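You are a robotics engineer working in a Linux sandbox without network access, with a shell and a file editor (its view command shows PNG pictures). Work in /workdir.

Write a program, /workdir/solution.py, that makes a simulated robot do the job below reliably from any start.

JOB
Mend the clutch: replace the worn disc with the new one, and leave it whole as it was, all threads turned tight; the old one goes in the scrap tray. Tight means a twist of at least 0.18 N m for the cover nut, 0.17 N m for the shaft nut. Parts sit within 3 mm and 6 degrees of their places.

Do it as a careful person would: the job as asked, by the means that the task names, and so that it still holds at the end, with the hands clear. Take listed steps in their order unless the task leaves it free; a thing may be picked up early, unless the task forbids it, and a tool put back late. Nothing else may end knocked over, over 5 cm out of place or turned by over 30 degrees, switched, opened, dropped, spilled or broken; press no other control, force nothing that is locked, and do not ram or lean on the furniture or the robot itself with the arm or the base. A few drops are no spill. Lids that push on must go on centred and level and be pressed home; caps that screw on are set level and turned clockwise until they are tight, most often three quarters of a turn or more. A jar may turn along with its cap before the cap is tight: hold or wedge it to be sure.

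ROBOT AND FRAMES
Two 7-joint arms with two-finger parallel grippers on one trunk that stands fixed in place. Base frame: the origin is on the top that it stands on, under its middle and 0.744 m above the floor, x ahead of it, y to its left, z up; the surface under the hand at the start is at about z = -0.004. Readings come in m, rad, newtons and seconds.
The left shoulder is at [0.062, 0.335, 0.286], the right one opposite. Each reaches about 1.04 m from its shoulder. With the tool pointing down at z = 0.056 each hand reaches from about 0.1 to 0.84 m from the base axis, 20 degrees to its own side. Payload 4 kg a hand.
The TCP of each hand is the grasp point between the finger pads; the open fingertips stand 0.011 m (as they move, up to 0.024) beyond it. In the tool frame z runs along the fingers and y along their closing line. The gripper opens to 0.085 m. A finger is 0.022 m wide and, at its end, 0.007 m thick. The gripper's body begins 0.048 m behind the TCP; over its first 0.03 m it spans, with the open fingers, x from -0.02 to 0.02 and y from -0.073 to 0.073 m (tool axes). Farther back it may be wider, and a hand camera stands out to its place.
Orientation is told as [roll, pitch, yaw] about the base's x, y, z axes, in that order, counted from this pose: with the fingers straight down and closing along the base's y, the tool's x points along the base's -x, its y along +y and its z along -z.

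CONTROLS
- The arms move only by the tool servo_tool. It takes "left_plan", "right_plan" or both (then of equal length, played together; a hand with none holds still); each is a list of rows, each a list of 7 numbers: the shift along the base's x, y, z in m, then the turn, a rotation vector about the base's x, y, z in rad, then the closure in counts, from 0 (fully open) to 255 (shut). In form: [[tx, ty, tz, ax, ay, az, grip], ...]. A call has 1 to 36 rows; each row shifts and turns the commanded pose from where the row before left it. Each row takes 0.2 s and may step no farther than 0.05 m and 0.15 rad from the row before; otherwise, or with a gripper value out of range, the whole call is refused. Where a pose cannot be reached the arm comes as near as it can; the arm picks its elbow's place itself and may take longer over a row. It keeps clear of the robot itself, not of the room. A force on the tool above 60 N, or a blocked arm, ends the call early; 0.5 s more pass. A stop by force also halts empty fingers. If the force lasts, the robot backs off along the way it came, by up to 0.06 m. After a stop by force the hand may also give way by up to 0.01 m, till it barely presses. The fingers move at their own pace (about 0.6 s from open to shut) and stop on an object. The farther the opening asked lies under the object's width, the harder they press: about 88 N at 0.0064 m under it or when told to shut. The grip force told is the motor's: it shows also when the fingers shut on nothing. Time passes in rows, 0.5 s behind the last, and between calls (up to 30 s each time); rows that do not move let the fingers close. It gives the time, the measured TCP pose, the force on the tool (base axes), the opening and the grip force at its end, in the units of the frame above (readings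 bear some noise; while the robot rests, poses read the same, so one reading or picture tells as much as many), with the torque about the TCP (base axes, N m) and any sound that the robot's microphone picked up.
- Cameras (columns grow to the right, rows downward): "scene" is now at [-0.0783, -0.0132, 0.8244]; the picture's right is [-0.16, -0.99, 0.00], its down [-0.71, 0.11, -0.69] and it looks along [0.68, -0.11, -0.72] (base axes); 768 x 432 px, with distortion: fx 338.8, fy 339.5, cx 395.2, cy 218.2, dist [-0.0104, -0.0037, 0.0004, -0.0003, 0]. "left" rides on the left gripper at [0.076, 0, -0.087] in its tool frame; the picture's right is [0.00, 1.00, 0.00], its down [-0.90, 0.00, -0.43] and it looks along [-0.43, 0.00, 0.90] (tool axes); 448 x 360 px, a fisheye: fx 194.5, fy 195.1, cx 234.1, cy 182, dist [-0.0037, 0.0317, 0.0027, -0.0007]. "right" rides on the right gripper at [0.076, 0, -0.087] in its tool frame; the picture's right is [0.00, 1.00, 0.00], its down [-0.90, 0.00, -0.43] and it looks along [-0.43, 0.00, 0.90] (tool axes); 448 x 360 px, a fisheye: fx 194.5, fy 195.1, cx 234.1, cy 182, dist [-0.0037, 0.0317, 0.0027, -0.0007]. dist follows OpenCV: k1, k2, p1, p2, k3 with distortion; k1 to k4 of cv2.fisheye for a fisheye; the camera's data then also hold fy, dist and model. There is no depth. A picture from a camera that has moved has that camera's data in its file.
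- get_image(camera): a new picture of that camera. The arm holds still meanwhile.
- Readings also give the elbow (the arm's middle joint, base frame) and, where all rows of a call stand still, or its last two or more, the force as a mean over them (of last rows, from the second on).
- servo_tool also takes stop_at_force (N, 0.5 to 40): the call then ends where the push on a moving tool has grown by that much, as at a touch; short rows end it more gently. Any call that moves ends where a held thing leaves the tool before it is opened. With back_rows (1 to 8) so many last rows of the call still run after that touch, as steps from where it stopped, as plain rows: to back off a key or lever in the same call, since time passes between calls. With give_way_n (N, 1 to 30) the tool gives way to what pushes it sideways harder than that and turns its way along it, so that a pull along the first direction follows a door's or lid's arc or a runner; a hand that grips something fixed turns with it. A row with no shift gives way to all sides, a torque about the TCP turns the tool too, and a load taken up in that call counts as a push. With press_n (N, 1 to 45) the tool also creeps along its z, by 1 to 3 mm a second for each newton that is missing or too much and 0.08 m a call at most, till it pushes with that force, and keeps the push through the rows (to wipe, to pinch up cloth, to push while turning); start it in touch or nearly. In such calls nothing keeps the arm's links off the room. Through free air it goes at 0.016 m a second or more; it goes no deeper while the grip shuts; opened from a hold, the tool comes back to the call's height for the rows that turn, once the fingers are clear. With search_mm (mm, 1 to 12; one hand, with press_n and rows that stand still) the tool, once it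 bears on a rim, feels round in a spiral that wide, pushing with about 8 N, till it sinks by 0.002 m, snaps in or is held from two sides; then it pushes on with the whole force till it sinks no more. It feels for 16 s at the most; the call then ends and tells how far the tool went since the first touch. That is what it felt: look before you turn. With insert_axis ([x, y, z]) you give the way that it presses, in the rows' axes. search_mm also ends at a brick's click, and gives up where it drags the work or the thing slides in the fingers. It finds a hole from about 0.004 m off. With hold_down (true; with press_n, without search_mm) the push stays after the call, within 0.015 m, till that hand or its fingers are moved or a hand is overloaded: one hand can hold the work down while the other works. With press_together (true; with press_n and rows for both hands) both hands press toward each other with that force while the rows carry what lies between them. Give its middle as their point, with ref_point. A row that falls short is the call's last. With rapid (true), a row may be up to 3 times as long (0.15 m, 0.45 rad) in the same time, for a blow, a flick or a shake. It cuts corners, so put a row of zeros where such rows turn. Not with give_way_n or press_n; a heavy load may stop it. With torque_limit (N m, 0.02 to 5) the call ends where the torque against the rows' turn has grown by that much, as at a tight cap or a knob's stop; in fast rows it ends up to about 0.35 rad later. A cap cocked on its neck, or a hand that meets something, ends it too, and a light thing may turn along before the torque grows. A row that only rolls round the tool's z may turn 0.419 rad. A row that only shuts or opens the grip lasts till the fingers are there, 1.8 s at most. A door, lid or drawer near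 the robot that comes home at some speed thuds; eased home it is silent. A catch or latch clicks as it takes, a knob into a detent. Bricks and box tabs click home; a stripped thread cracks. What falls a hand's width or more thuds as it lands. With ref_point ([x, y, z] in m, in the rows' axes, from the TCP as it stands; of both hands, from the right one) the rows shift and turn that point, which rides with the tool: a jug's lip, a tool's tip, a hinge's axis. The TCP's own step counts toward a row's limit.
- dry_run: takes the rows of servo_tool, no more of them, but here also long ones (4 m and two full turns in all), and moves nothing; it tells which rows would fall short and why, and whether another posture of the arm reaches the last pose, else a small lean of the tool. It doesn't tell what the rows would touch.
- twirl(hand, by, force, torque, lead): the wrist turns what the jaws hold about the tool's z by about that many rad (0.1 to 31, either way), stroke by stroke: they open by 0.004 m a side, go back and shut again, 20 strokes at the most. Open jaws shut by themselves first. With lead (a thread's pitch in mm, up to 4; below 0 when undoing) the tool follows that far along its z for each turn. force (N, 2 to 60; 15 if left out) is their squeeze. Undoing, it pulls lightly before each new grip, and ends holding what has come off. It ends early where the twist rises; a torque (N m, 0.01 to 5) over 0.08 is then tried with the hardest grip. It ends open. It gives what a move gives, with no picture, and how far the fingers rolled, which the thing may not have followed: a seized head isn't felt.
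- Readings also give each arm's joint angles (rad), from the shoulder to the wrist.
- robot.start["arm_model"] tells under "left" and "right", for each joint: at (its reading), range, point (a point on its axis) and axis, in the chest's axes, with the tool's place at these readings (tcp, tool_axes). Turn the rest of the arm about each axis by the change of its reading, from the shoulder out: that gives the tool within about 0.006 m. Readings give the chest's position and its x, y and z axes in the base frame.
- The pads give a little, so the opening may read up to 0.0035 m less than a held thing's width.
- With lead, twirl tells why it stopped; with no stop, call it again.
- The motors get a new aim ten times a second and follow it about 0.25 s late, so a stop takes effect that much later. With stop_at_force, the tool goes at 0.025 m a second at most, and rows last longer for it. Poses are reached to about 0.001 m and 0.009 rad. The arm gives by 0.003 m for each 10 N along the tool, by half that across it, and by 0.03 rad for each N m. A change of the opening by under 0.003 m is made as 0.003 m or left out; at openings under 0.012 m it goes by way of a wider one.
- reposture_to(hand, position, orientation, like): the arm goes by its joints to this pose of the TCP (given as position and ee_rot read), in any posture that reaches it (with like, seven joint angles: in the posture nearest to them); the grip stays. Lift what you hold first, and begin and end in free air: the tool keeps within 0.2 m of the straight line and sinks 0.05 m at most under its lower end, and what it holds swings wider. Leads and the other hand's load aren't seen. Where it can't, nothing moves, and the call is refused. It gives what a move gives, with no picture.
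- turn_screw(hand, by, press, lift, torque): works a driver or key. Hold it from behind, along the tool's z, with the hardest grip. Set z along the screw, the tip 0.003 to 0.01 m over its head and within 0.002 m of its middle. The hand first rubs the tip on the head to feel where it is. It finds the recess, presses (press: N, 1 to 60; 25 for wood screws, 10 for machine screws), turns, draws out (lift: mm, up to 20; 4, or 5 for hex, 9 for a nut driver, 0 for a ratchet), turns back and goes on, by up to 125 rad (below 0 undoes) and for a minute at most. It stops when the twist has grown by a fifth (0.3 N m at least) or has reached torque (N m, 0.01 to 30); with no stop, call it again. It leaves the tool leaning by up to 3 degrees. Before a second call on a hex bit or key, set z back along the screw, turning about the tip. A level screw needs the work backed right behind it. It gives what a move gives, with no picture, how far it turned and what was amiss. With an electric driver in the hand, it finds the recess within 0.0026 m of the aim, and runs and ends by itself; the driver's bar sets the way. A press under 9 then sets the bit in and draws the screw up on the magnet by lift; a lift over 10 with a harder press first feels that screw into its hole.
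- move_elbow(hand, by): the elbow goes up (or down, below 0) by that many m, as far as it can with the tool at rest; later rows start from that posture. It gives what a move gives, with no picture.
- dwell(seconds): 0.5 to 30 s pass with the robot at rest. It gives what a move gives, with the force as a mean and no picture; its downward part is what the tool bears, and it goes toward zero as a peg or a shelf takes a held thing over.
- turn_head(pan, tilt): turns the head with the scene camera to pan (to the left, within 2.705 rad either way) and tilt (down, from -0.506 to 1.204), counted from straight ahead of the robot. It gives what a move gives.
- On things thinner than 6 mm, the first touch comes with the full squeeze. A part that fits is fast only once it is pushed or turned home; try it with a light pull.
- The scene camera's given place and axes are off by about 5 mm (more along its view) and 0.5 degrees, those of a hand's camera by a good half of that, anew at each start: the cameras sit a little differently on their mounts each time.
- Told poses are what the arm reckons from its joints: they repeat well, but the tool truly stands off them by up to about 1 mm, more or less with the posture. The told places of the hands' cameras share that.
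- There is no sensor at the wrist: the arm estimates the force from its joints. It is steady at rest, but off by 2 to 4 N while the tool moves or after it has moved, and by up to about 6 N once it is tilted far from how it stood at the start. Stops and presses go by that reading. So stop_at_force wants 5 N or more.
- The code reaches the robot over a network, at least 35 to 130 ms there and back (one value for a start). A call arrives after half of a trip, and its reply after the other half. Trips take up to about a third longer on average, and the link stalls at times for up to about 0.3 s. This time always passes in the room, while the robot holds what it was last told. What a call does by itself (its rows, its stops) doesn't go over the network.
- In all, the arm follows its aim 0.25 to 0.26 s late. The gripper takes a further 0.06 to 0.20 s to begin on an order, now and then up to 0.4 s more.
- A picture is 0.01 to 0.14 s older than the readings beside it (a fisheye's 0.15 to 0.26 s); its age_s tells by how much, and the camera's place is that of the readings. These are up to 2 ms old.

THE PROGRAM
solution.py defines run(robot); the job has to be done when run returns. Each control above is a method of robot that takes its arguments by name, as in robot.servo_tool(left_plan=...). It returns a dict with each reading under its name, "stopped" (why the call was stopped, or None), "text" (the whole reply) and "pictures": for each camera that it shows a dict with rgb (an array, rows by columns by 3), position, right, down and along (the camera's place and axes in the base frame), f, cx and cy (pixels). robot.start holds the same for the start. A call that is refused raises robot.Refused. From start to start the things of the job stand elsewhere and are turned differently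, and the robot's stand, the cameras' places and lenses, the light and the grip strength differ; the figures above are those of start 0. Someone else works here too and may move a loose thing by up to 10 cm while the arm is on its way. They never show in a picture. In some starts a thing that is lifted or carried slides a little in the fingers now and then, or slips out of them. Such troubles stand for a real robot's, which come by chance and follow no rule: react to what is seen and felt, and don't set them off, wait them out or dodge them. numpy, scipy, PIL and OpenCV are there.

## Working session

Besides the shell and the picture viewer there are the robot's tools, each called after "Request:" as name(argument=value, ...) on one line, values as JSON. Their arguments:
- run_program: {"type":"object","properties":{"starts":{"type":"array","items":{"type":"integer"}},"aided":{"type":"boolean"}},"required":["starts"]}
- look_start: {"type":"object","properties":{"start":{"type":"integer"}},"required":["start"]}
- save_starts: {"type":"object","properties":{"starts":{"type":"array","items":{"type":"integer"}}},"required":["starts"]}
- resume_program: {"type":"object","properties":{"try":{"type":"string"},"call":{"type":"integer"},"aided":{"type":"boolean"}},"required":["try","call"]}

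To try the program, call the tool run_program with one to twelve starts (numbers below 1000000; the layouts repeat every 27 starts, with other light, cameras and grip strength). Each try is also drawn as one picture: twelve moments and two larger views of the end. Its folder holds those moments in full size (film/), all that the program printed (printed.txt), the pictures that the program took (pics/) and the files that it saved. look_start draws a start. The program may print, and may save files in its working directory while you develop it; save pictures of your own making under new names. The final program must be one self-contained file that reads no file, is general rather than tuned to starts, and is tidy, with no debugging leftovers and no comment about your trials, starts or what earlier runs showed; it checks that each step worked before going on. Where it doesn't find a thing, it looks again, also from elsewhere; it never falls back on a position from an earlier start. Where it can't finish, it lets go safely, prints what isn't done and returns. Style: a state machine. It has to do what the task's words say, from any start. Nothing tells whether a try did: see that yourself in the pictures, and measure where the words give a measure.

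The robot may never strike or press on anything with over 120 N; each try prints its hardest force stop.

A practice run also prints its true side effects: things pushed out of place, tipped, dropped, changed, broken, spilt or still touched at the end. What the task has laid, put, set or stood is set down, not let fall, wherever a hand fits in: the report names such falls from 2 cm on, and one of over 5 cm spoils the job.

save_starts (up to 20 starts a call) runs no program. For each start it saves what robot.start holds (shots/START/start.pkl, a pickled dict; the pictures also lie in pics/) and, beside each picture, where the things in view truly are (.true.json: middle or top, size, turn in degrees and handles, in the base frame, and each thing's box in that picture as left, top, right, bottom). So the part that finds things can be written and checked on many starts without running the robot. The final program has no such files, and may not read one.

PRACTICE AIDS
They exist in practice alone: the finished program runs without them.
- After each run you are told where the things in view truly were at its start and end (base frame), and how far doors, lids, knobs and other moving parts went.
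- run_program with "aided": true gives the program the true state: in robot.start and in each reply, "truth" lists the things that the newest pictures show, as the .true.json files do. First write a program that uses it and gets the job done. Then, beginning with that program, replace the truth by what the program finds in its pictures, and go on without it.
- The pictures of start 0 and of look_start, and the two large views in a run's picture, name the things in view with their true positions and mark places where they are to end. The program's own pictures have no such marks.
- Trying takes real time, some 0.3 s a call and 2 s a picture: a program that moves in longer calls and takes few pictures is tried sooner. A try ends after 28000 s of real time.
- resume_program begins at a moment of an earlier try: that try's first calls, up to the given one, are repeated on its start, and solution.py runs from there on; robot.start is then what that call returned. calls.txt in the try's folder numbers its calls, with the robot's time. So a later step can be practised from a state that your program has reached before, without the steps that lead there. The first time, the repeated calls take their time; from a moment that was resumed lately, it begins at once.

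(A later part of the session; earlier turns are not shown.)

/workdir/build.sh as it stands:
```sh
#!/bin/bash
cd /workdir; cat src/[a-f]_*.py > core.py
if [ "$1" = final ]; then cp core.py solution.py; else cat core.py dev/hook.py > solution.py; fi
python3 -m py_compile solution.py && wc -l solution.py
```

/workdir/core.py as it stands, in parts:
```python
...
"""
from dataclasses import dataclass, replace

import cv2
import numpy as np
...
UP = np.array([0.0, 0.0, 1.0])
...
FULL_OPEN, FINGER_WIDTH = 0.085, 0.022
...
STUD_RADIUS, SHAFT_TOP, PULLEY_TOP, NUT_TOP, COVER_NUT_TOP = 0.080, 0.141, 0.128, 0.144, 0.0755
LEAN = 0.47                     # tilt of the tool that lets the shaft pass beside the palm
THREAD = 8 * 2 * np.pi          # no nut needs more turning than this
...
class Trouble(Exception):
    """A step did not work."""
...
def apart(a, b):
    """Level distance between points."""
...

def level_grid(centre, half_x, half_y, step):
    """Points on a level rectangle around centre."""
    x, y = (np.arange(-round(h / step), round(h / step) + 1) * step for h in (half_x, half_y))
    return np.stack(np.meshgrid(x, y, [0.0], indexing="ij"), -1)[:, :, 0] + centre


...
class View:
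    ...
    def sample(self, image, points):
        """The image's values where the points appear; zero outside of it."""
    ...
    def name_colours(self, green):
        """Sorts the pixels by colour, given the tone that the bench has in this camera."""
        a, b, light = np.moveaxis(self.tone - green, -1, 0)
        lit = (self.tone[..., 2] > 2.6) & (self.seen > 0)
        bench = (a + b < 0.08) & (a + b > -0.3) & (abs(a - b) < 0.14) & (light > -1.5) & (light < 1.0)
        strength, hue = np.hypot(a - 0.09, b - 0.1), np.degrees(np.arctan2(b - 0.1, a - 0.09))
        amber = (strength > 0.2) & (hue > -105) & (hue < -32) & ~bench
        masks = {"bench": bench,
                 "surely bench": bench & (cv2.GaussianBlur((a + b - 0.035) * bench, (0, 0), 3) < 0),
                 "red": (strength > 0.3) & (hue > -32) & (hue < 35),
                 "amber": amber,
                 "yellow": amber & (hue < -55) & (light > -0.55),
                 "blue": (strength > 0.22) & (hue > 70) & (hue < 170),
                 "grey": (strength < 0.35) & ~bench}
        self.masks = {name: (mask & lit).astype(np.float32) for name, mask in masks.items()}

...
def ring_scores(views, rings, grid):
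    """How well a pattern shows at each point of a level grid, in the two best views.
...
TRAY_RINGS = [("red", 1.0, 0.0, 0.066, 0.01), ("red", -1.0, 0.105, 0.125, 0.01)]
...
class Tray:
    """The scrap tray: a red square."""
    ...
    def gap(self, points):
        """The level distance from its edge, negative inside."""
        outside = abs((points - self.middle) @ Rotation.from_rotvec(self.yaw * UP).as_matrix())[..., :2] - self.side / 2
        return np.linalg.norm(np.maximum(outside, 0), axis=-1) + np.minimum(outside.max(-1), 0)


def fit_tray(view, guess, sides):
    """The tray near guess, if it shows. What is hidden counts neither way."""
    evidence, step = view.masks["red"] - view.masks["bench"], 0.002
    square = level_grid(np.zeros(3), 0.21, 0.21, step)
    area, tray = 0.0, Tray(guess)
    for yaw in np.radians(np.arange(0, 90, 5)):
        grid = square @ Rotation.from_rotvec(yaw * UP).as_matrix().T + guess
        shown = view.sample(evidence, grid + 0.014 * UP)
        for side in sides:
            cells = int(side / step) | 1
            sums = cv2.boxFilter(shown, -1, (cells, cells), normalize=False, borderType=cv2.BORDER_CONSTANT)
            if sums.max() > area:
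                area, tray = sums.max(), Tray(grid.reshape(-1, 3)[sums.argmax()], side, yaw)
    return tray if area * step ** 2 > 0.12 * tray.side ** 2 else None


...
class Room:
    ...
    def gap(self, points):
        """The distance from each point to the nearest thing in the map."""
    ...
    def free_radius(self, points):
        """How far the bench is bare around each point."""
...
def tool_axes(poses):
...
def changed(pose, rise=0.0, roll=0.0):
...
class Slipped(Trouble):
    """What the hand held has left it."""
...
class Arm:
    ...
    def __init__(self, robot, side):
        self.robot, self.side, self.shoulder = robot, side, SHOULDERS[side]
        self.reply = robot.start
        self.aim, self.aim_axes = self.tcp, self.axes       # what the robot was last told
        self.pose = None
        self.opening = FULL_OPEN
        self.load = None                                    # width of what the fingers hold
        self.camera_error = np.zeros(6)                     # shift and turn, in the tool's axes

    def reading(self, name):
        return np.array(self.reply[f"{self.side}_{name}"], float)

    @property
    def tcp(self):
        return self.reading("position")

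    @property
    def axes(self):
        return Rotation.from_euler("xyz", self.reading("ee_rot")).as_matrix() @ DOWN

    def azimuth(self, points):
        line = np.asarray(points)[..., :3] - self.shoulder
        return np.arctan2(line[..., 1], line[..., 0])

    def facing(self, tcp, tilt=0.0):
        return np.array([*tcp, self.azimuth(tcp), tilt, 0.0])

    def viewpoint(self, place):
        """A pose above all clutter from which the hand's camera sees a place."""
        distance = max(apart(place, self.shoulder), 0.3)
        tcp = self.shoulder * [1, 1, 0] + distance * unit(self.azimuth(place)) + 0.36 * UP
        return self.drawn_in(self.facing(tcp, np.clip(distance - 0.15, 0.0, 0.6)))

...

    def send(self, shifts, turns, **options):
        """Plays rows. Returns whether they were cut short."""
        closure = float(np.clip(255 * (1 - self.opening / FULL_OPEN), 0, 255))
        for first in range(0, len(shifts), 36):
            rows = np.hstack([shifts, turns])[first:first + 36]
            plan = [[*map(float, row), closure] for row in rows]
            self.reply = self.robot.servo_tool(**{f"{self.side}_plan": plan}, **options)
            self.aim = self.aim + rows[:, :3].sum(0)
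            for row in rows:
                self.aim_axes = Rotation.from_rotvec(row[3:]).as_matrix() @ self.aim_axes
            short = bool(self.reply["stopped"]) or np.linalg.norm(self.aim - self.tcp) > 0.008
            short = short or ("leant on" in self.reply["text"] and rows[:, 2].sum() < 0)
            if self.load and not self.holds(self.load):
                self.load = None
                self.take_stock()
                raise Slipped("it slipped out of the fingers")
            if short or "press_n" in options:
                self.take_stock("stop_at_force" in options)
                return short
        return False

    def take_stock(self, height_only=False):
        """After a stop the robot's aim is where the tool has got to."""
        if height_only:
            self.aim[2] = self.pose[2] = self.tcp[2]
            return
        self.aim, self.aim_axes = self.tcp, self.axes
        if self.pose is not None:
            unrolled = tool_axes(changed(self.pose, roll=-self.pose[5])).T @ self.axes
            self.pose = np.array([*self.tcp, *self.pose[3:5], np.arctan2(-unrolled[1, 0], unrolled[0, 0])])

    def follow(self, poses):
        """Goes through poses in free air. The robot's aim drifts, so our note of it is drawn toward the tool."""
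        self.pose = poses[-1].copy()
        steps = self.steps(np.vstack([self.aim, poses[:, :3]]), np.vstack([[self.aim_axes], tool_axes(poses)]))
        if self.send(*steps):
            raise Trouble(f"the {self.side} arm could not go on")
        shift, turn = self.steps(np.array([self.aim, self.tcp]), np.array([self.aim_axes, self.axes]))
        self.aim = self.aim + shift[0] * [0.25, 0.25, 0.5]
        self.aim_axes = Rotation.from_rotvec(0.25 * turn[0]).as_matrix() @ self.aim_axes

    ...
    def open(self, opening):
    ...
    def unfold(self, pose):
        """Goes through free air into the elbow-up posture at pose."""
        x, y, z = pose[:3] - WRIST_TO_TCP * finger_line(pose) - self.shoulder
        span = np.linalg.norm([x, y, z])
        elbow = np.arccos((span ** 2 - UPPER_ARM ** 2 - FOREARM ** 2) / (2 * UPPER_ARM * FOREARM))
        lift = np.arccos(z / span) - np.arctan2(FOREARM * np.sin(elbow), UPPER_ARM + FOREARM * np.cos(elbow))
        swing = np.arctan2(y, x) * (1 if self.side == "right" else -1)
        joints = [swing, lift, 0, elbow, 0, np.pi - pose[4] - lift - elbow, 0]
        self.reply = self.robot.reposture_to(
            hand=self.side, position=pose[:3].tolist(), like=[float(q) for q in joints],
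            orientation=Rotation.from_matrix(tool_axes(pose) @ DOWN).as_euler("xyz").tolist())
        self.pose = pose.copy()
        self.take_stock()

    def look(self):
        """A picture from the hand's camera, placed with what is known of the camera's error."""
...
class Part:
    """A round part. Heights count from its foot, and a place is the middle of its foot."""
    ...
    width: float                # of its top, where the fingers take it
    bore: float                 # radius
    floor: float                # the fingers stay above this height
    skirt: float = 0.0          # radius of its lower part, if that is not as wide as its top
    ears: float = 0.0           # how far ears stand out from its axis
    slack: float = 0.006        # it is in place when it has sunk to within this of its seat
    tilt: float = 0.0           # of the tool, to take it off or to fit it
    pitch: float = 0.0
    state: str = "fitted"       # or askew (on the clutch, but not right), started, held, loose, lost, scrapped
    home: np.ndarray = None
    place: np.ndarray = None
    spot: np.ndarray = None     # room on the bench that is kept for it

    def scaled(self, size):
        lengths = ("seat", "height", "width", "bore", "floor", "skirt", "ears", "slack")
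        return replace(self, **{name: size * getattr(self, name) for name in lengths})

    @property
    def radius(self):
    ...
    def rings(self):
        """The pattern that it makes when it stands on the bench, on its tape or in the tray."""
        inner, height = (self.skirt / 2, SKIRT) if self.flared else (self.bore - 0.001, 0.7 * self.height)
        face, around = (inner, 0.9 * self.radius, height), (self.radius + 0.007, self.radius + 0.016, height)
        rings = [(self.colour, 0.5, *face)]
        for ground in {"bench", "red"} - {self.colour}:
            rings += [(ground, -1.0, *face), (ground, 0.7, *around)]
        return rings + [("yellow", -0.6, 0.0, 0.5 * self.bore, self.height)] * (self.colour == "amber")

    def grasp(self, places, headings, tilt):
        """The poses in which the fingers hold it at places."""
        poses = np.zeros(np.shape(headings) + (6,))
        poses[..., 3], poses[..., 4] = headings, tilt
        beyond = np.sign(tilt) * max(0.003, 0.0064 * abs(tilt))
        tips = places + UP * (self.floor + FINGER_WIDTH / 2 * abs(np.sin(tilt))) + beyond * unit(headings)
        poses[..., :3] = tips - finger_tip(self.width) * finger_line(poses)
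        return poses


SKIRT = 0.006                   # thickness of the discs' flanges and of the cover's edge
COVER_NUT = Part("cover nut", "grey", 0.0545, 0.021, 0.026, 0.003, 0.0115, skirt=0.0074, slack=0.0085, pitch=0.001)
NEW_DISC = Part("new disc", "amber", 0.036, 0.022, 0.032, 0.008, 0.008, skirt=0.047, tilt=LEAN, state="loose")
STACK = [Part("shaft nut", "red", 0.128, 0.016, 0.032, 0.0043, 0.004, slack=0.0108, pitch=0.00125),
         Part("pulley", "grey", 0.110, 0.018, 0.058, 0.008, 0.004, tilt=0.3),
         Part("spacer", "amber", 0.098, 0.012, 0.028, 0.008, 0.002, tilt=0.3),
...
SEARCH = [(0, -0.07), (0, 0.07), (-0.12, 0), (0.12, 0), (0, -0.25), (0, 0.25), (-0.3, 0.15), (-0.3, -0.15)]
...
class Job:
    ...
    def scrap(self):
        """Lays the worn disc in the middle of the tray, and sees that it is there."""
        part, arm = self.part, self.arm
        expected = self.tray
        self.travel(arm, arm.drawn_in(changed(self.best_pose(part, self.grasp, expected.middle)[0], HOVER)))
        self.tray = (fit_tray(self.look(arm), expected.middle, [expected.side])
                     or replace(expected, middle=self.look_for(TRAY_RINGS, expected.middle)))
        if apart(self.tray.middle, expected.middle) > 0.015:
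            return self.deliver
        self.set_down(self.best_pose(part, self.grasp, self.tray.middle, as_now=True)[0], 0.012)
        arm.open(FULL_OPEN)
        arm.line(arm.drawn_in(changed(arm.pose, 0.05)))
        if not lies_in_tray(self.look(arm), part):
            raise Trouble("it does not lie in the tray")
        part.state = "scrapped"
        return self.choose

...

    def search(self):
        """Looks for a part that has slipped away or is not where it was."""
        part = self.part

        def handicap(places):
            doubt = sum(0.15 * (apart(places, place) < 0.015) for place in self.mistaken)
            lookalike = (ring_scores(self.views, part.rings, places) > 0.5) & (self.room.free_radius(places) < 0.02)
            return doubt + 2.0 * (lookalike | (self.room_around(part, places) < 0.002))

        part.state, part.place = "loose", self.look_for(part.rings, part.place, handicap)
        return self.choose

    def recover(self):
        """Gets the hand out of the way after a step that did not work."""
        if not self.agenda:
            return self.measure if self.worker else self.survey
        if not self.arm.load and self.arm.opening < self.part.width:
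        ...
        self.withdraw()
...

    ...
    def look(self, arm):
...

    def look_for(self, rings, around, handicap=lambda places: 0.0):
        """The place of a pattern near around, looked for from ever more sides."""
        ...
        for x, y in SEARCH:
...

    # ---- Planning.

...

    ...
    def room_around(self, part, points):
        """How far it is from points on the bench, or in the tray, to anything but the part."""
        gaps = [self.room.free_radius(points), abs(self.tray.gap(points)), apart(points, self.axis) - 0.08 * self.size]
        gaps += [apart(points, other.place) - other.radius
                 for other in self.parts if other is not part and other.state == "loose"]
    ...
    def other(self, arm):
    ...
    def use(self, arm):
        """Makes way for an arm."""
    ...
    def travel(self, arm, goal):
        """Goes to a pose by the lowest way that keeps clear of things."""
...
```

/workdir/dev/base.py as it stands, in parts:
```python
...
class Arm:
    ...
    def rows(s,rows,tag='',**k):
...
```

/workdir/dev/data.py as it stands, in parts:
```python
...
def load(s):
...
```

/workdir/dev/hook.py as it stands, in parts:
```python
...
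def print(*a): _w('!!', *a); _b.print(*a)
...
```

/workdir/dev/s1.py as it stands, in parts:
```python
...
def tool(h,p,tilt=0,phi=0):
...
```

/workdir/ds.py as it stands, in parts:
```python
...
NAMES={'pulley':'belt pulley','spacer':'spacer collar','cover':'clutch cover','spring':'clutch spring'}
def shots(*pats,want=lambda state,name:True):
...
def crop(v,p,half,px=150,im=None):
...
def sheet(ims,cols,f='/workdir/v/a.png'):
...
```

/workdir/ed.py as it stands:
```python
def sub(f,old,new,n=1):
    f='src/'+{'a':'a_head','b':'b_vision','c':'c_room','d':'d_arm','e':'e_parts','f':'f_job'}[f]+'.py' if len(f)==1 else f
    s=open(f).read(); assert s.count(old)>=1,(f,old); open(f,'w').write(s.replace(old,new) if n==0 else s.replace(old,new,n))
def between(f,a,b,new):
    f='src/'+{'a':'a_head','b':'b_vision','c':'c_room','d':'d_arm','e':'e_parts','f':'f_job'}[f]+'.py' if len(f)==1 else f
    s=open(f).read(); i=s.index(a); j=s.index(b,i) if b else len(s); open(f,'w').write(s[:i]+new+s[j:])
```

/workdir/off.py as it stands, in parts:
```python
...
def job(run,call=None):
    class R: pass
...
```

```bash
cd /workdir && python3 - <<'E'
exec(open('ds.py').read())
ims=[]
for run,name,p in (('024_start54','spring',(.614,-.333,.047)),('024_start79','spring',(.251,.322,.056)),('024_start71','spring',(.882,-.172,.002)),('024_start75','spring',(.297,.745,.011))):
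    V=[v for v in shots(run,want=lambda s,n:s=='search' and n==name)][:4]
    for v in V:
        ims.append(crop(v,np.array(p),.05,125)); ims.append(crop(v,np.array(p),.05,125,im=(np.dstack([v.masks['blue'],v.masks['bench']*.5,v.masks['amber']])*255).astype('uint8')))
sheet(ims,8)
E
```

```text
(no output)
```

View /workdir/v/a.png

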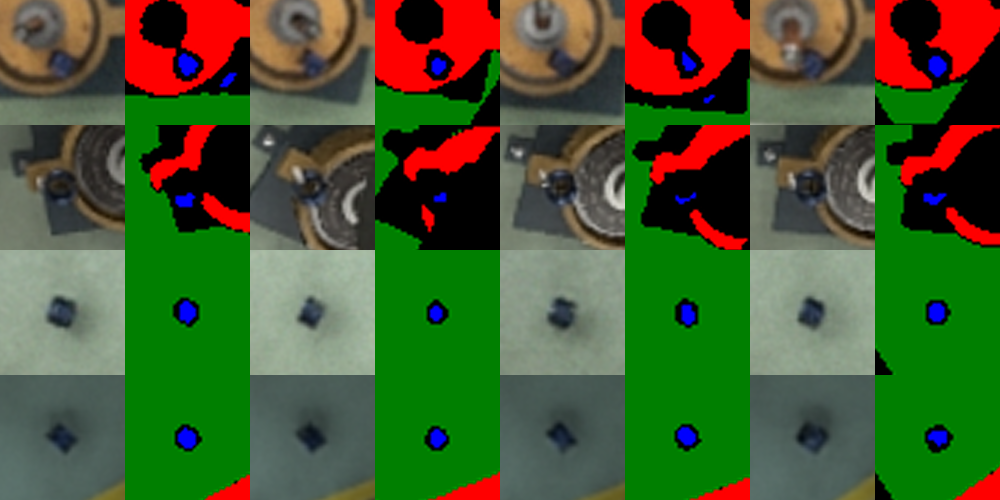

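```bash
cd /workdir && python3 - <<'E'
import glob,re,collections
H=collections.defaultdict(list)
for f in sorted(glob.glob('runs/02[034]*/log.txt')):
    for blk in re.split(r'^== ',open(f).read(),flags=re.M)[1:]:
        h=blk.split(' t=')[0]
        m=re.findall(r'\] ([\d.]+)\n  \.\. find .* edge ([\d.]+)',blk)
        if m and 'seen_in_hand' in blk: H[h].append((float(m[-1][0]),float(m[-1][1])))
import numpy as np
for k,v in sorted(H.items()): v=np.array(v); print(k,len(v),'ring',np.sort(v[:,0])[[0,1,2,len(v)//2]],'edge',np.sort(v[:,1])[[0,1,2,len(v)//2,-1]])
E
grep -n 'pick_up cover nut\|search cover nut\|turn_over\|match_rings\|route\|cover nut t' runs/024_start76/log.txt | sed -n '/pick_up cover nut t=937/,$p' | grep -v 'recover' | uniq -f1 | head -60 | cut -c1-110
```

```text
pick_up cover 11 ring [1.03 1.07 1.08 1.12] edge [0.38 0.38 0.39 0.4  0.44]
pick_up cover nut 18 ring [0.89 0.9  0.92 1.19] edge [0.55 0.57 0.57 0.59 0.63]
pick_up new disc 18 ring [0.89 1.07 1.13 1.16] edge [0.36 0.36 0.4  0.43 0.47]
pick_up pulley 8 ring [1.07 1.2  1.2  1.2 ] edge [0.52 0.56 0.57 0.57 0.6 ]
pick_up shaft nut 9 ring [1.   1.17 1.17 1.2 ] edge [0.52 0.53 0.55 0.55 0.61]
pick_up spacer 8 ring [1.01 1.2  1.2  1.2 ] edge [0.45 0.5  0.5  0.53 0.55]
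pick_up spring 13 ring [1.03 1.07 1.09 1.15] edge [0.44 0.45 0.45 0.47 0.49]
pick_up worn disc 5 ring [1.14 1.17 1.19 1.19] edge [0.41 0.49 0.5  0.5  0.54]
717:== pick_up cover nut t=937 call 560
718:  .. route (0.108, 'right', 0.75, '[720.0 -500.0 -4.3]')
725:  .. match_rings [664.4 -379.1 -4.3] 0.87
732:!! pick_up cover nut: the fingers did not find it
737:== search cover nut t=959 call 574
743:  .. match_rings [777.6 -874.5 -4.3] 0.97
748:  .. match_rings [726.6 -217.5 -4.3] 0.90
749:== pick_up cover nut t=973 call 583
750:  .. route (0.153, 'right', 0.2, '[720.0 -100.0 -4.3]')
756:  .. match_rings [728.6 -211.5 -4.3] 0.92
763:!! pick_up cover nut: the fingers did not find it
768:== search cover nut t=993 call 596
774:  .. match_rings [726.8 -349.7 -4.3] 0.87
779:  .. match_rings [666.8 -193.7 -4.3] 0.86
784:  .. match_rings [606.8 -211.7 -4.3] 0.89
785:== pick_up cover nut t=1007 call 609
786:  .. route (0.12, 'left', 0.38, '[740.0 -120.0 -4.3]')
795:  .. match_rings [604.8 -215.7 -4.3] 0.91
802:!! pick_up cover nut: the fingers did not find it
807:== search cover nut t=1041 call 625
815:  .. match_rings [37.0 233.4 -4.3] 0.95
820:  .. match_rings [664.0 -192.6 -4.3] 0.90
825:  .. match_rings [664.0 -192.6 -4.3] 0.91
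826:== pick_up cover nut t=1066 call 640
827:  .. route (0.108, 'right', 0.75, '[720.0 -500.0 -4.3]')
834:  .. match_rings [666.0 -190.6 -4.3] 0.94
841:!! pick_up cover nut: the fingers did not find it
846:== search cover nut t=1090 call 654
852:  .. match_rings [606.7 -348.2 -4.3] 0.88
858:  .. match_rings [720.7 -219.2 -4.3] 0.84
863:  .. match_rings [606.7 -351.2 -4.3] 0.88
864:== pick_up cover nut t=1108 call 668
865:  .. route (0.121, 'right', 0.47, '[740.0 -480.0 -4.3]')
873:  .. match_rings [602.7 -353.2 -4.3] 0.91
880:!! pick_up cover nut: the fingers did not find it
885:== search cover nut t=1131 call 683
891:  .. match_rings [902.1 -877.3 -4.3] 0.97
896:  .. match_rings [725.1 -220.3 -4.3] 0.89
902:== pick_up cover nut t=1146 call 696
903:  .. route (0.164, 'right', 0.2, '[720.0 -100.0 -4.3]')
909:  .. match_rings [729.1 -212.3 -4.3] 0.91
916:!! pick_up cover nut: the fingers did not find it
921:== search cover nut t=1167 call 709
927:  .. match_rings [726.4 -349.6 -4.3] 0.87
932:  .. match_rings [258.4 124.4 -4.3] 0.87
938:== pick_up cover nut t=1182 call 722
939:  .. route (0.126, 'right', 0.0, None)
945:  .. match_rings [242.4 132.4 -4.3] 0.39
946:!! pick_up cover nut: it is not where it was
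950:== search cover nut t=1195 call 729
957:  .. match_rings [702.4 -409.6 -4.3] 0.88
966:  .. match_rings [516.4 310.4 -4.3] 0.74
971:  .. match_rings [-41.6 -397.6 -4.3] 0.77
976:  .. match_rings [594.4 -340.6 -4.3] 0.83
977:== pick_up cover nut t=1227 call 751
978:  .. route (0.123, 'right', 0.54, '[740.0 -480.0 -4.3]')
987:  .. match_rings [602.4 -354.6 -4.3] 0.92
994:!! pick_up cover nut: the fingers did not find it
999:== search cover nut t=1260 call 767
1005:  .. match_rings [901.0 -877.4 -4.3] 0.97
```

```bash
cd /workdir && python3 - <<'E'
exec(open('ds.py').read())
ims=[]
for run in ('023_start35','023_start52','023_start50'):
    V=list(shots(run,want=lambda s,n:s in('measure',)))[-5:]
    v=V[0]; n=[t for t in v.truth if t['name']=='cover nut']; d=np.array(n[1]['centre'])-n[0]['centre']; a=np.arctan2(d[1],d[0])
    g=(level_grid(np.zeros(3),.13,.13,.001)*v.size)@Rotation.from_rotvec(a*UP).as_matrix().T+v.axis+.004*UP
    b=np.max([v.sample(v.masks['bench'],g) for v in V],0); solid=b<.5
    print('along studs',np.flatnonzero(solid[:,130])[[0,-1]]-130,np.flatnonzero(solid[:,170])[[0,-1]]-130,'across',np.flatnonzero(solid[130,20:-20])[[0,-1]]-110,np.flatnonzero(solid[218,60:-60])[[0,-1]]-70)
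    ims.append(np.dstack([b*255]*3).astype('uint8'))
sheet(ims,3)
E
```

```text
along studs [-104   93] [-82  81] across [-72  72] [-9  7]
along studs [-105  105] [-83  83] across [-74  73] [-68  13]
along studs [-104  102] [-83  83] across [-73  72] [-11  11]
```

View /workdir/v/a.png

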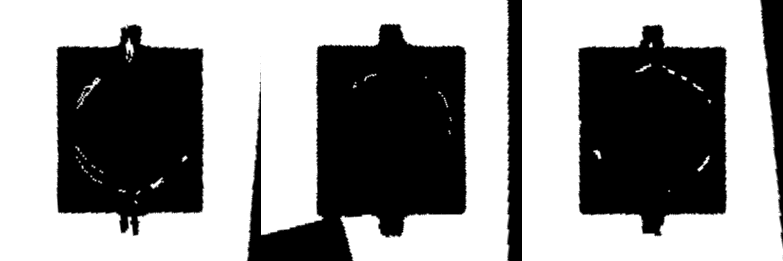

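```bash
cd /workdir && python3 - <<'E'
exec(open('ed.py').read())
sub('a','''def level_grid(''','''def box_gap(points, middle, yaw, half_sides):
    """Level distance from the edge of a rectangle, negative inside."""
    outside = abs((points - middle) @ Rotation.from_rotvec(yaw * UP).as_matrix())[..., :2] - half_sides
    return np.linalg.norm(np.maximum(outside, 0), axis=-1) + np.minimum(outside.max(-1), 0)


def level_grid(''')
between('b','        outside = abs((points - self.middle)','\n\n\ndef fit_tray','        return box_gap(points, self.middle, self.yaw, self.side / 2)')
sub('b','''        """The level distance from its edge, negative inside."""\n''','')
sub('a','LEAN = 0.47 ','FOOTPRINT = np.array([(0.082, 0.072), (0.104, 0.01)])       # half sides of its plate and of its lugs\nLEAN = 0.47 ')
sub('f','''        gaps = [self.room.free_radius(points), abs(self.tray.gap(points)), apart(points, self.axis) - 0.08 * self.size]
''','''        gaps = [self.room.free_radius(points), abs(self.tray.gap(points))]
        gaps += [box_gap(points, self.axis, self.stud_angle, half_sides) for half_sides in FOOTPRINT * self.size]
''')
# pose bookkeeping after a stop
sub('d','''    def send(self, shifts, turns, **options):
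        """Plays rows. Returns whether they were cut short."""''','''    def send(self, shifts, turns, way=None, **options):
        """Plays rows, which lead through the poses of way. Returns whether they were cut short."""''')
sub('d','''                self.take_stock()
                raise Slipped("it slipped out of the fingers")
            if short or "press_n" in options:
                self.take_stock("stop_at_force" in options)
                return short
        return False
''','''                self.take_stock(way)
                raise Slipped("it slipped out of the fingers")
            if short and "stop_at_force" in options:
                self.aim[2] = self.pose[2] = self.tcp[2]
            elif short or "press_n" in options:
                self.take_stock(way)
            if short:
                return True
        return False
''')
between('d','    def take_stock(','        shift, turn = self.steps(np.array([self.aim','''    def take_stock(self, way=None):
        """After a stop the robot's aim is where the tool has got to, on its way."""
        self.aim, self.aim_axes = self.tcp, self.axes
        if way is not None:
            misfit = np.linalg.norm(way[:, :3] - self.tcp, axis=1) + abs(tool_axes(way) - self.axes).max((1, 2))
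            self.pose = way[misfit.argmin()]
        turn = tool_axes(self.pose).T @ self.axes
        self.pose = changed(np.append(self.tcp, self.pose[3:]), roll=np.arctan2(-turn[1, 0], turn[0, 0]))

    def follow(self, poses):
        """Goes through poses in free air. The robot's aim drifts, so our note of it is drawn toward the tool."""
        steps = self.steps(np.vstack([self.aim, poses[:, :3]]), np.vstack([[self.aim_axes], tool_axes(poses)]))
        if self.send(*steps, np.vstack([self.pose, poses])):
            raise Trouble(f"the {self.side} arm could not go on")
        self.pose = poses[-1].copy()
''')
sub('d','        self.pose = None\n','        self.pose = self.facing(self.tcp)\n')
sub('d','''        self.pose = pose.copy()
        self.take_stock()''','''        self.take_stock(pose[None])''')
E
cat > ev.py <<'E'
"""collect search episodes for offline tests"""
exec(open('ds.py').read()); exec(open('off.py').read())
def episodes(runs):
    for run in runs:
        log=open(f'runs/{run}/log.txt').read(); V=list(shots(run,want=lambda s,n:s=='search')); seen=set()
        S=[(int(m[3]),m[1],m[2]) for m in re.finditer(r'^== (\w+) (.*) t=\d+ call (\d+)',log,re.M)]
        for (c,s,n),(c2,_,_) in zip(S,S[1:]):
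            if s!='search': continue
            vs=[v for v in V if c<v.call<=c2]
            if len(vs)<2: continue
            key=(n,tuple(np.round(vs[0].tcp[:2],1)))
            if key in seen: continue
            seen.add(key); yield run,c,n,vs
_jobs={}
def job_at(run,c):
    if run not in _jobs: _jobs.clear(); _jobs[run]=job(run,c),pickle.load(open(f'runs/{run}/states.pkl','rb'))
    J,S=_jobs[run]; d,arms,parts,agenda,part,*_=pickle.loads(S[c]); J.tray=Tray(**d['tray'])
    for p,x in zip(J.parts,parts): p.__dict__.update({k:x[k] for k in('state','place','spot','home')})
    J.part=J.parts[part]; J.mistaken=[]; return J
RUNS=['023_start33','023_start35','023_start36','023_start49']+['024_start%d'%s for s in(54,71,75,76,79)]
E
cat > ev1.py <<'E'
exec(open('ev.py').read())
rng=np.random.default_rng(0); R=[]
for run,c,n,vs in episodes(RUNS[int(sys.argv[1])::2]):
    J=job_at(run,c); lost=J.part; around=lost.place.copy(); T=[t for v in vs for t in v.truth]
    for part in J.parts:
        if part.state not in('loose','lost'): continue
        others=[p.place for p in J.parts if p is not part and p.name==part.name]
        ts=[t for t in T if t['name']==NAMES.get(part.name,part.name) and all(apart(t['centre'],o)>.01 for o in others)]
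        t=ts[-1] if ts else None
        if part is not lost and (t is None or apart(t['centre'],around)>.22): continue
        J.part=part; grid=level_grid(around,.6,.6,.003); true=apart(grid,t['centre'])<.015 if t else np.zeros(grid.shape[:2],bool); out=[]
        for k in sorted({2,len(vs)}):
            sc=J.likeness(part,vs[:k],grid)-0.25*apart(grid,around); f=np.where(apart(grid,t['centre'])<.015+part.radius if t else false_(true),-9,sc) if t else sc
            out.append((k,sc[true].max() if true.any() else -9,f.max(),grid.reshape(-1,3)[f.argmax()][:2].round(2)))
        ok=t and t.get('tilt',0)%180<6; R.append((part.name,ok,out[0][1],out[0][2]))
        if not ok or any(a<b+.15 or a<.75 for _,a,b,_ in out): print(run[-2:],c,part.name,'*'*(part is lost),t and (np.round(t['centre'][:2],2).tolist(),t.get('tilt')),' '.join('%d: %.2f / %.2f %s'%o for o in out))
for n in sorted({r[0] for r in R}): a=np.array([r[2:] for r in R if r[0]==n and r[1]]); print(n,len(a),'true',np.percentile(a[:,0],[10,50]).round(2),'false',np.percentile(a[:,1],[50,100]).round(2))
E
python3 - <<'E'
exec(open('ed.py').read())
between('f','    def search(self):','    def recover(self):','''    def search(self):
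        """Looks for a part that has slipped away or is not where it was."""
        part = self.part
        part.state, part.place = "loose", self.look_for(partial(self.likeness, part), part.place)
        return self.choose

''')
between('f','    def look_for(','    # ---- Planning.','''    def likeness(self, part, views, grid):
        """How much the part seems to lie at each place, where nothing else is known to be and no view sees the bench."""
        seen_through = np.max([ring_scores([view], [("bench", 1.0, *part.face)], grid) for view in views], axis=0)
        taken = self.room_around(part, grid) < 0.004
        crowded = self.room.gap(grid + 0.03 * UP) < 0.005
        return ring_scores(views, part.rings, grid) - np.maximum(seen_through - 0.4, 0) - 2.0 * taken - 0.25 * crowded

    def look_for(self, likeness, around):
        """The place of a thing near around, looked for from ever more sides."""
        views, grid = [], level_grid(around, 0.6, 0.6, 0.003)
        for x, y in SEARCH:
            point = np.clip(around + (x, y, 0), [0.25, -0.8, -1], [0.9, 0.8, 1])
            arm = self.arm
            if not arm.load:
                if apart(point, arm.shoulder) > apart(point, self.other(arm).shoulder) + 0.15:
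                    arm = self.use(self.other(arm))
                arm.open(FULL_OPEN)
            self.travel(arm, arm.viewpoint(point))
            views.append(self.look(arm))
            scores = likeness(views, grid) - 0.25 * apart(grid, around)
            scores -= sum(0.15 * (apart(grid, place) < 0.015) for place in self.mistaken)
            if len(views) > 1 and scores.max() > max(1.0 - 0.06 * len(views), 0.55):
                return grid.reshape(-1, 3)[scores.argmax()]
        raise Trouble("it is nowhere to be seen")

''')
sub('f','self.look_for(TRAY_RINGS, expected.middle)','self.look_for(tray_likeness, expected.middle)')
sub('b','def fit_tray(','''def tray_likeness(views, grid):
    return ring_scores(views, TRAY_RINGS, grid)


def fit_tray(''')
sub('a','from dataclasses import dataclass, replace\n','from dataclasses import dataclass, replace\nfrom functools import partial\n')
between('e','''    @property
    def rings(self):''','        rings = [(self.colour','''    @property
    def face(self):
        """A ring that it covers from any side: inner radius, outer radius and height."""
        inner, height = (self.skirt / 2, SKIRT) if self.flared else (self.bore - 0.001, 0.7 * self.height)
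        return inner, 0.9 * self.radius, height

    @property
    def rings(self):
        """The pattern that it makes when it stands on the bench, on its tape or in the tray."""
        face, around = self.face, (self.radius + 0.007, self.radius + 0.016, self.face[2])
''')
E
./build.sh; (python3 ev1.py 0 >/tmp/a.txt 2>&1 & python3 ev1.py 1 > /tmp/b.txt 2>&1; wait); cat /tmp/a.txt /tmp/b.txt
```

```text
1606 solution.py
33 473 pulley  ([0.84, -0.34], 0) 2: 1.14 / 0.94 [0.85 0.27] 5: 1.15 / 1.04 [0.85 0.26]
33 473 cover  ([0.66, -0.42], 0) 2: 0.49 / 0.40 [0.14 0.17] 5: 1.08 / 0.41 [ 0.34 -0.05]
33 473 spring * None 2: -9.00 / 0.36 [ 0.76 -0.5 ] 5: -9.00 / 0.40 [ 0.67 -0.35]
33 501 shaft nut  ([0.74, -0.52], 0) 2: 0.41 / 0.37 [ 0.96 -0.52] 7: 0.86 / 0.40 [ 0.86 -0.51]
33 501 cover nut  ([0.64, -0.56], 0) 2: 0.31 / 0.57 [ 0.87 -0.75] 7: 0.84 / 0.68 [ 0.67 -0.35]
33 501 cover nut  ([0.7, -0.56], 0) 2: 0.42 / 0.57 [ 0.87 -0.75] 7: 0.90 / 0.68 [ 0.67 -0.35]
33 501 spring * None 2: -9.00 / 0.37 [ 0.96 -0.52] 7: -9.00 / 0.47 [ 0.77 -0.51]
36 477 cover nut  ([0.66, -0.58], 0) 2: 0.23 / 0.86 [ 0.69 -0.37]
54 147 shaft nut * None 2: -9.00 / 0.62 [0.7  0.07] 5: -9.00 / 0.64 [0.81 0.06]
54 269 cover nut * None 2: -9.00 / 0.65 [ 1.01 -0.24]
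54 368 cover nut * None 2: -9.00 / 0.87 [ 0.66 -0.49]
54 541 spring * None 2: -9.00 / 0.47 [ 0.75 -0.41] 8: -9.00 / 0.48 [ 0.76 -0.41]
75 325 cover nut * ([0.24, 0.52], 59) 2: 0.77 / 0.62 [-0.02  0.74]
75 550 worn disc * ([0.24, 0.53], 19) 2: 0.82 / 0.52 [0.59 0.22] 3: 1.10 / 0.52 [0.59 0.22]
75 581 pulley  ([0.12, 0.7], 0) 2: 0.97 / 0.84 [0.22 0.53]
75 581 spring  ([0.28, 0.74], 0) 2: 0.72 / 0.45 [0.38 0.57]
75 663 cover nut  ([0.39, 0.69], 0) 2: 0.51 / 0.80 [0.25 0.66] 8: 0.79 / 0.94 [0.38 0.57]
75 663 cover nut  ([0.39, 0.69], 0) 2: 0.51 / 0.80 [0.25 0.66] 8: 0.79 / 0.94 [0.38 0.57]
75 663 cover  ([0.32, 0.61], 0) 2: 0.57 / 0.40 [0.68 0.51] 8: 0.97 / 0.51 [0.27 0.26]
75 663 spring * ([0.3, 0.74], 90) 2: 0.16 / 0.41 [0.17 0.69] 8: 0.27 / 0.45 [0.38 0.57]
79 328 cover nut * ([0.04, 0.23], 90) 2: 0.54 / 0.64 [0.63 0.12] 3: 0.70 / 0.87 [0.63 0.12]
79 510 spring * ([0.25, 0.32], 0) 2: -1.88 / 0.39 [0.24 0.54] 6: -1.85 / 0.54 [0.24 0.54]
79 633 spring * ([0.25, 0.32], 0) 2: -2.06 / 0.53 [0.24 0.54] 5: -2.00 / 0.53 [0.24 0.54]
cover 5 true [0.52 0.92] false [0.4  0.51]
cover nut 5 true [0.26 0.42] false [0.8  0.86]
new disc 2 true [1.17 1.17] false [0.56 0.61]
pulley 5 true [0.85 1.14] false [0.78 0.94]
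shaft nut 6 true [0.67 1.  ] false [0.46 0.78]
spacer 4 true [0.81 0.83] false [0.45 0.75]
spring 3 true [-2.03 -1.88] false [0.45 0.53]
worn disc 2 true [0.9 1. ] false [0.51 0.54]
71 200 shaft nut  ([0.7, -0.62], 0) 2: 0.57 / 0.55 [0.81 0.01]
71 200 pulley  ([0.84, -0.38], 0) 2: 0.52 / 0.40 [ 0.43 -0.54]
71 416 cover nut  ([0.72, -0.16], 0) 2: 0.90 / 0.78 [ 0.77 -0.04] 3: 0.99 / 0.78 [ 0.77 -0.04]
71 416 spring  ([0.88, -0.2], 0) 2: 0.44 / 0.37 [0.64 0.32] 3: 0.62 / 0.39 [0.64 0.32]
71 416 new disc * ([0.75, -0.1], 11) 2: 0.86 / 0.48 [ 0.75 -0.04] 3: 0.90 / 0.58 [ 0.75 -0.04]
71 471 pulley  ([0.84, -0.38], 0) 2: 0.71 / 0.49 [ 0.77 -0.04] 7: 1.16 / 0.81 [ 0.73 -0.04]
71 471 cover nut  ([0.72, -0.16], 0) 2: 0.36 / 0.79 [ 0.88 -0.17] 7: 1.02 / 1.02 [ 0.88 -0.17]
71 471 spring * ([0.88, -0.17], 90) 2: 0.07 / 0.34 [0.64 0.31] 7: 0.34 / 0.47 [ 0.74 -0.41]
76 140 shaft nut * ([0.72, -0.38], 9) 2: 0.49 / 0.67 [0.74 0.01] 3: 0.94 / 0.67 [0.74 0.01]
76 309 shaft nut  ([0.72, -0.38], 9) 2: 0.42 / 0.67 [0.74 0.01] 3: 0.85 / 0.67 [0.74 0.01]
76 309 cover nut  ([0.58, -0.64], 0) 2: 0.11 / 0.79 [ 0.71 -0.87] 3: 0.66 / 0.93 [ 0.71 -0.87]
76 309 cover nut * ([0.71, -0.41], 180) 2: 0.39 / 0.79 [ 0.71 -0.87] 3: 0.77 / 0.93 [ 0.71 -0.87]
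76 436 shaft nut  ([0.72, -0.38], 9) 2: 0.85 / 0.74 [0.74 0.01] 3: 0.87 / 0.74 [0.74 0.01]
76 436 cover nut  ([0.71, -0.41], 180) 2: 0.64 / 1.10 [ 0.9  -0.48] 3: 0.80 / 1.12 [ 0.9  -0.48]
76 494 shaft nut  ([0.72, -0.38], 9) 2: 0.65 / 0.66 [0.74 0.01]
76 494 cover nut  ([0.71, -0.41], 180) 2: 0.76 / 0.98 [ 0.77 -0.48]
76 524 shaft nut  ([0.72, -0.38], 9) 2: 0.41 / 0.62 [0.74 0.01]
76 524 cover nut  ([0.58, -0.64], 0) 2: 0.22 / 0.88 [ 0.75 -0.47]
76 524 cover nut  ([0.71, -0.41], 180) 2: 0.42 / 0.88 [ 0.75 -0.47]
76 574 shaft nut  ([0.72, -0.38], 9) 2: 0.89 / 0.71 [0.74 0.01]
76 574 cover nut * ([0.71, -0.41], 180) 2: 0.81 / 0.74 [ 0.68 -0.8 ]
76 596 shaft nut  ([0.72, -0.38], 9) 2: 0.41 / 0.77 [0.74 0.01] 3: 0.85 / 0.78 [0.74 0.01]
76 596 cover nut * ([0.71, -0.41], 180) 2: 0.18 / 0.75 [0.75 0.08] 3: 0.59 / 0.77 [ 0.61 -0.11]
76 625 shaft nut  ([0.72, -0.38], 9) 2: 0.84 / 0.75 [0.74 0.01] 3: 0.84 / 0.76 [0.74 0.01]
76 625 cover nut * ([0.71, -0.41], 180) 2: 0.78 / 0.82 [ 0.61 -0.11] 3: 0.79 / 0.82 [ 0.61 -0.11]
76 683 shaft nut  ([0.72, -0.38], 9) 2: 0.86 / 0.71 [0.74 0.01] 3: 0.86 / 0.71 [0.74 0.01]
76 683 cover nut * ([0.71, -0.41], 180) 2: 0.79 / 0.84 [ 0.61 -0.11] 3: 0.81 / 0.84 [ 0.61 -0.11]
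76 729 cover nut * ([0.71, -0.41], 180) 2: 0.27 / 0.81 [0.32 0.37] 4: 0.27 / 0.81 [0.32 0.37]
76 1144 shaft nut  ([0.72, -0.38], 9) 2: 0.34 / 0.74 [0.84 0.03] 3: 0.81 / 0.74 [0.84 0.03]
76 1144 pulley * ([1.42, 2.43], 0) 2: -9.00 / 0.77 [0.8  0.09] 3: -9.00 / 0.78 [0.8  0.09]
76 1173 pulley * ([1.42, 2.43], 0) 2: -9.00 / 0.89 [0.8  0.08] 3: -9.00 / 0.89 [0.8  0.08]
cover 2 true [0.93 0.94] false [0.38 0.39]
cover nut 13 true [0.19 0.42] false [0.81 1.1 ]
new disc 1 true [1.16 1.16] false [0.44 0.44]
pulley 6 true [-9.    0.62] false [0.76 0.89]
shaft nut 2 true [0.59 0.7 ] false [0.54 0.55]
spacer 5 true [0.93 1.08] false [0.61 0.77]
spring 2 true [0.47 0.62] false [0.39 0.41]
worn disc 1 true [0.9 0.9] false [0.53 0.53]
```

```bash
cd /workdir && python3 - <<'E'
exec(open('ed.py').read())
sub('b','''                 "grey": (strength < 0.35) & ~bench}''','''                 "grey": (strength < 0.35) & ~bench,
                 "black": (strength < 0.35) & ~bench & (light < -0.3)}''')
sub('e','Part("cover nut", "grey"','Part("cover nut", "black"'); sub('e','Part("pulley", "grey"','Part("pulley", "black"')
sub('e','''started, held, loose, lost, scrapped
''','''started, held, loose, lost, scrapped
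    tipped: bool = False        # whether it lies on its side
''')
between('e','''    @property
    def face(self):''','    def grasp(','''    @property
    def face(self):
        """A ring that it covers, seen from any side: inner radius, outer radius and height."""
        if self.tipped:
            return 0.0, 0.3 * self.height, self.radius
        inner, height = (self.skirt / 2, SKIRT) if self.flared else (self.bore - 0.001, 0.7 * self.height)
        return inner, 0.9 * self.radius, height

    @property
    def rings(self):
        """The pattern that it makes on the bench, on the bench's tape or in the tray."""
        face, around = self.face, (self.radius + 0.007, self.radius + 0.016, self.face[2])
        rings = [(self.colour, 0.5, *face)]
        for ground in {"bench", "red"} - {self.colour}:
            rings += [(ground, -1.0, *face), (ground, 0.7, *around)]
        return rings + [("yellow", -0.6, 0.0, 0.5 * self.bore, self.height)] * (self.colour == "amber")

    @property
    def attitudes(self):
        """The part as it may lie: on a face or, if it is small, on its side."""
        return [replace(self, tipped=tipped) for tipped in {False, bool(self.radius < 0.035)}]

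''')
sub('d','distance = max(apart(place, self.shoulder), 0.3)','distance = max(apart(place, self.shoulder) - 0.08, 0.3)')
between('f','    def likeness(','    def look_for(','''    def likeness(self, part, views, grid):
        """How much the part seems to lie at each place of a grid where nothing else is known to be."""
        scores = []
        for lying in part.attitudes:
            bench = np.max([ring_scores([view], [("bench", 1.0, *lying.face)], grid) for view in views], axis=0)
            was_there = (ring_scores(self.views, lying.rings, grid) > 0.6) & (part is not self.new_disc)
            scores.append(ring_scores(views, lying.rings, grid) - np.maximum(bench - 0.6, 0)
                          - 0.5 * was_there - 0.1 * lying.tipped)
        taken, hemmed_in = self.room_around(part, grid) < 0.004, self.room.gap(grid + 0.03 * UP) < 0.005
        return np.max(scores, axis=0) - 2.0 * taken - 0.25 * hemmed_in

''')
sub('f','max(1.0 - 0.06 * len(views), 0.55)','1.12 - 0.07 * len(views)')
sub('ev1.py',"for k in sorted({2,len(vs)}):","for k in [len(vs)]:")
sub('ev1.py',"or any(a<b+.15 or a<.75 for _,a,b,_ in out)","or any(a<b+.1 and b>.7 for _,a,b,_ in out)")
E
./build.sh; (python3 ev1.py 0 >/tmp/a.txt 2>&1 & python3 ev1.py 1 > /tmp/b.txt 2>&1; wait); cat /tmp/a.txt /tmp/b.txt
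```

```text
1619 solution.py
33 473 spring * None 5: -9.00 / 0.40 [ 0.67 -0.35]
33 501 spring * None 7: -9.00 / 0.47 [ 0.77 -0.51]
54 147 shaft nut * None 5: -9.00 / 0.63 [0.7  0.07]
54 269 cover nut * None 2: -9.00 / 0.81 [0.68 0.09]
54 368 cover nut * None 2: -9.00 / 0.88 [ 0.66 -0.49]
54 541 spring * None 8: -9.00 / 0.55 [ 0.65 -0.49]
75 325 cover nut * ([0.24, 0.52], 59) 2: 1.04 / 0.58 [0.11 0.38]
75 550 worn disc * ([0.24, 0.53], 19) 3: 1.10 / 0.52 [0.59 0.22]
75 581 pulley  ([0.12, 0.7], 0) 2: 0.96 / 1.04 [0.39 0.69]
75 581 spacer  ([0.22, 0.7], 0) 2: 0.84 / 0.84 [0.13 0.48]
75 663 pulley  ([0.12, 0.7], 0) 8: 0.96 / 1.09 [0.3  0.74]
75 663 spacer  ([0.22, 0.7], 0) 8: 0.87 / 0.88 [0.13 0.48]
75 663 cover nut  ([0.39, 0.69], 0) 8: 1.07 / 1.10 [0.29 0.75]
75 663 cover nut  ([0.39, 0.69], 0) 8: 1.07 / 1.10 [0.29 0.75]
75 663 spring * ([0.3, 0.74], 90) 8: 1.09 / 0.57 [0.39 0.69]
79 328 cover nut * ([0.04, 0.23], 90) 3: 0.70 / 0.60 [-0.01 -0.06]
cover 5 true [0.93 0.97] false [0.49 0.52]
cover nut 5 true [1.   1.07] false [0.76 1.1 ]
new disc 2 true [1.17 1.17] false [0.64 0.67]
pulley 5 true [0.96 1.06] false [1.04 1.09]
shaft nut 6 true [0.89 1.07] false [0.59 0.74]
spacer 4 true [0.83 0.85] false [0.86 1.  ]
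spring 3 true [-1.97 -1.85] false [0.54 0.57]
worn disc 2 true [1.12 1.14] false [0.51 0.54]
71 416 new disc * ([0.75, -0.1], 11) 3: 0.90 / 0.58 [ 0.75 -0.04]
71 471 pulley  ([0.84, -0.38], 0) 7: 1.16 / 1.07 [ 0.88 -0.17]
71 471 cover nut  ([0.72, -0.16], 0) 7: 1.07 / 1.07 [ 0.88 -0.17]
71 471 spring * ([0.88, -0.17], 90) 7: 1.07 / 0.47 [ 0.74 -0.41]
76 140 shaft nut * ([0.72, -0.38], 9) 3: 0.94 / 0.55 [ 0.66 -0.56]
76 309 shaft nut  ([0.72, -0.38], 9) 3: 0.85 / 0.55 [ 0.66 -0.56]
76 309 cover nut  ([0.58, -0.64], 0) 3: 0.67 / 0.77 [ 0.71 -0.41]
76 436 shaft nut  ([0.72, -0.38], 9) 3: 0.87 / 0.57 [ 0.9  -0.48]
76 436 pulley  ([0.84, -0.22], 0) 3: 1.05 / 1.03 [ 0.88 -0.46]
76 436 cover nut  ([0.71, -0.41], 180) 3: 0.79 / 1.11 [ 0.9  -0.48]
76 494 shaft nut  ([0.72, -0.38], 9) 2: 0.72 / 0.55 [ 0.76 -0.84]
76 494 spacer  ([0.84, -0.32], 0) 2: 0.94 / 1.01 [ 0.71 -0.41]
76 524 shaft nut  ([0.72, -0.38], 9) 2: 0.41 / 0.54 [0.85 0.  ]
76 574 shaft nut  ([0.72, -0.38], 9) 2: 0.89 / 0.51 [ 0.77 -0.86]
76 574 spacer  ([0.84, -0.32], 0) 2: 0.93 / 1.05 [ 0.71 -0.41]
76 596 shaft nut  ([0.72, -0.38], 9) 3: 0.85 / 0.59 [0.72 0.14]
76 596 cover nut * ([0.71, -0.41], 180) 3: 0.56 / 0.70 [0.78 0.04]
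76 625 shaft nut  ([0.72, -0.38], 9) 3: 0.84 / 0.56 [ 0.73 -0.  ]
76 683 shaft nut  ([0.72, -0.38], 9) 3: 0.86 / 0.56 [ 0.73 -0.  ]
76 1144 shaft nut  ([0.72, -0.38], 9) 3: 0.81 / 0.58 [0.72 0.14]
76 1144 pulley * ([1.42, 2.43], 0) 3: -9.00 / 0.73 [0.8  0.04]
76 1173 pulley * ([1.42, 2.43], 0) 3: -9.00 / 0.84 [0.79 0.11]
cover 2 true [0.93 0.94] false [0.38 0.39]
cover nut 13 true [0.34 0.76] false [0.64 1.11]
new disc 1 true [1.16 1.16] false [0.44 0.44]
pulley 6 true [-9.    0.79] false [0.8  1.07]
shaft nut 2 true [0.59 0.7 ] false [0.54 0.55]
spacer 5 true [0.93 1.08] false [1.01 1.05]
spring 2 true [0.66 0.82] false [0.46 0.53]
worn disc 1 true [0.9 0.9] false [0.49 0.49]
```

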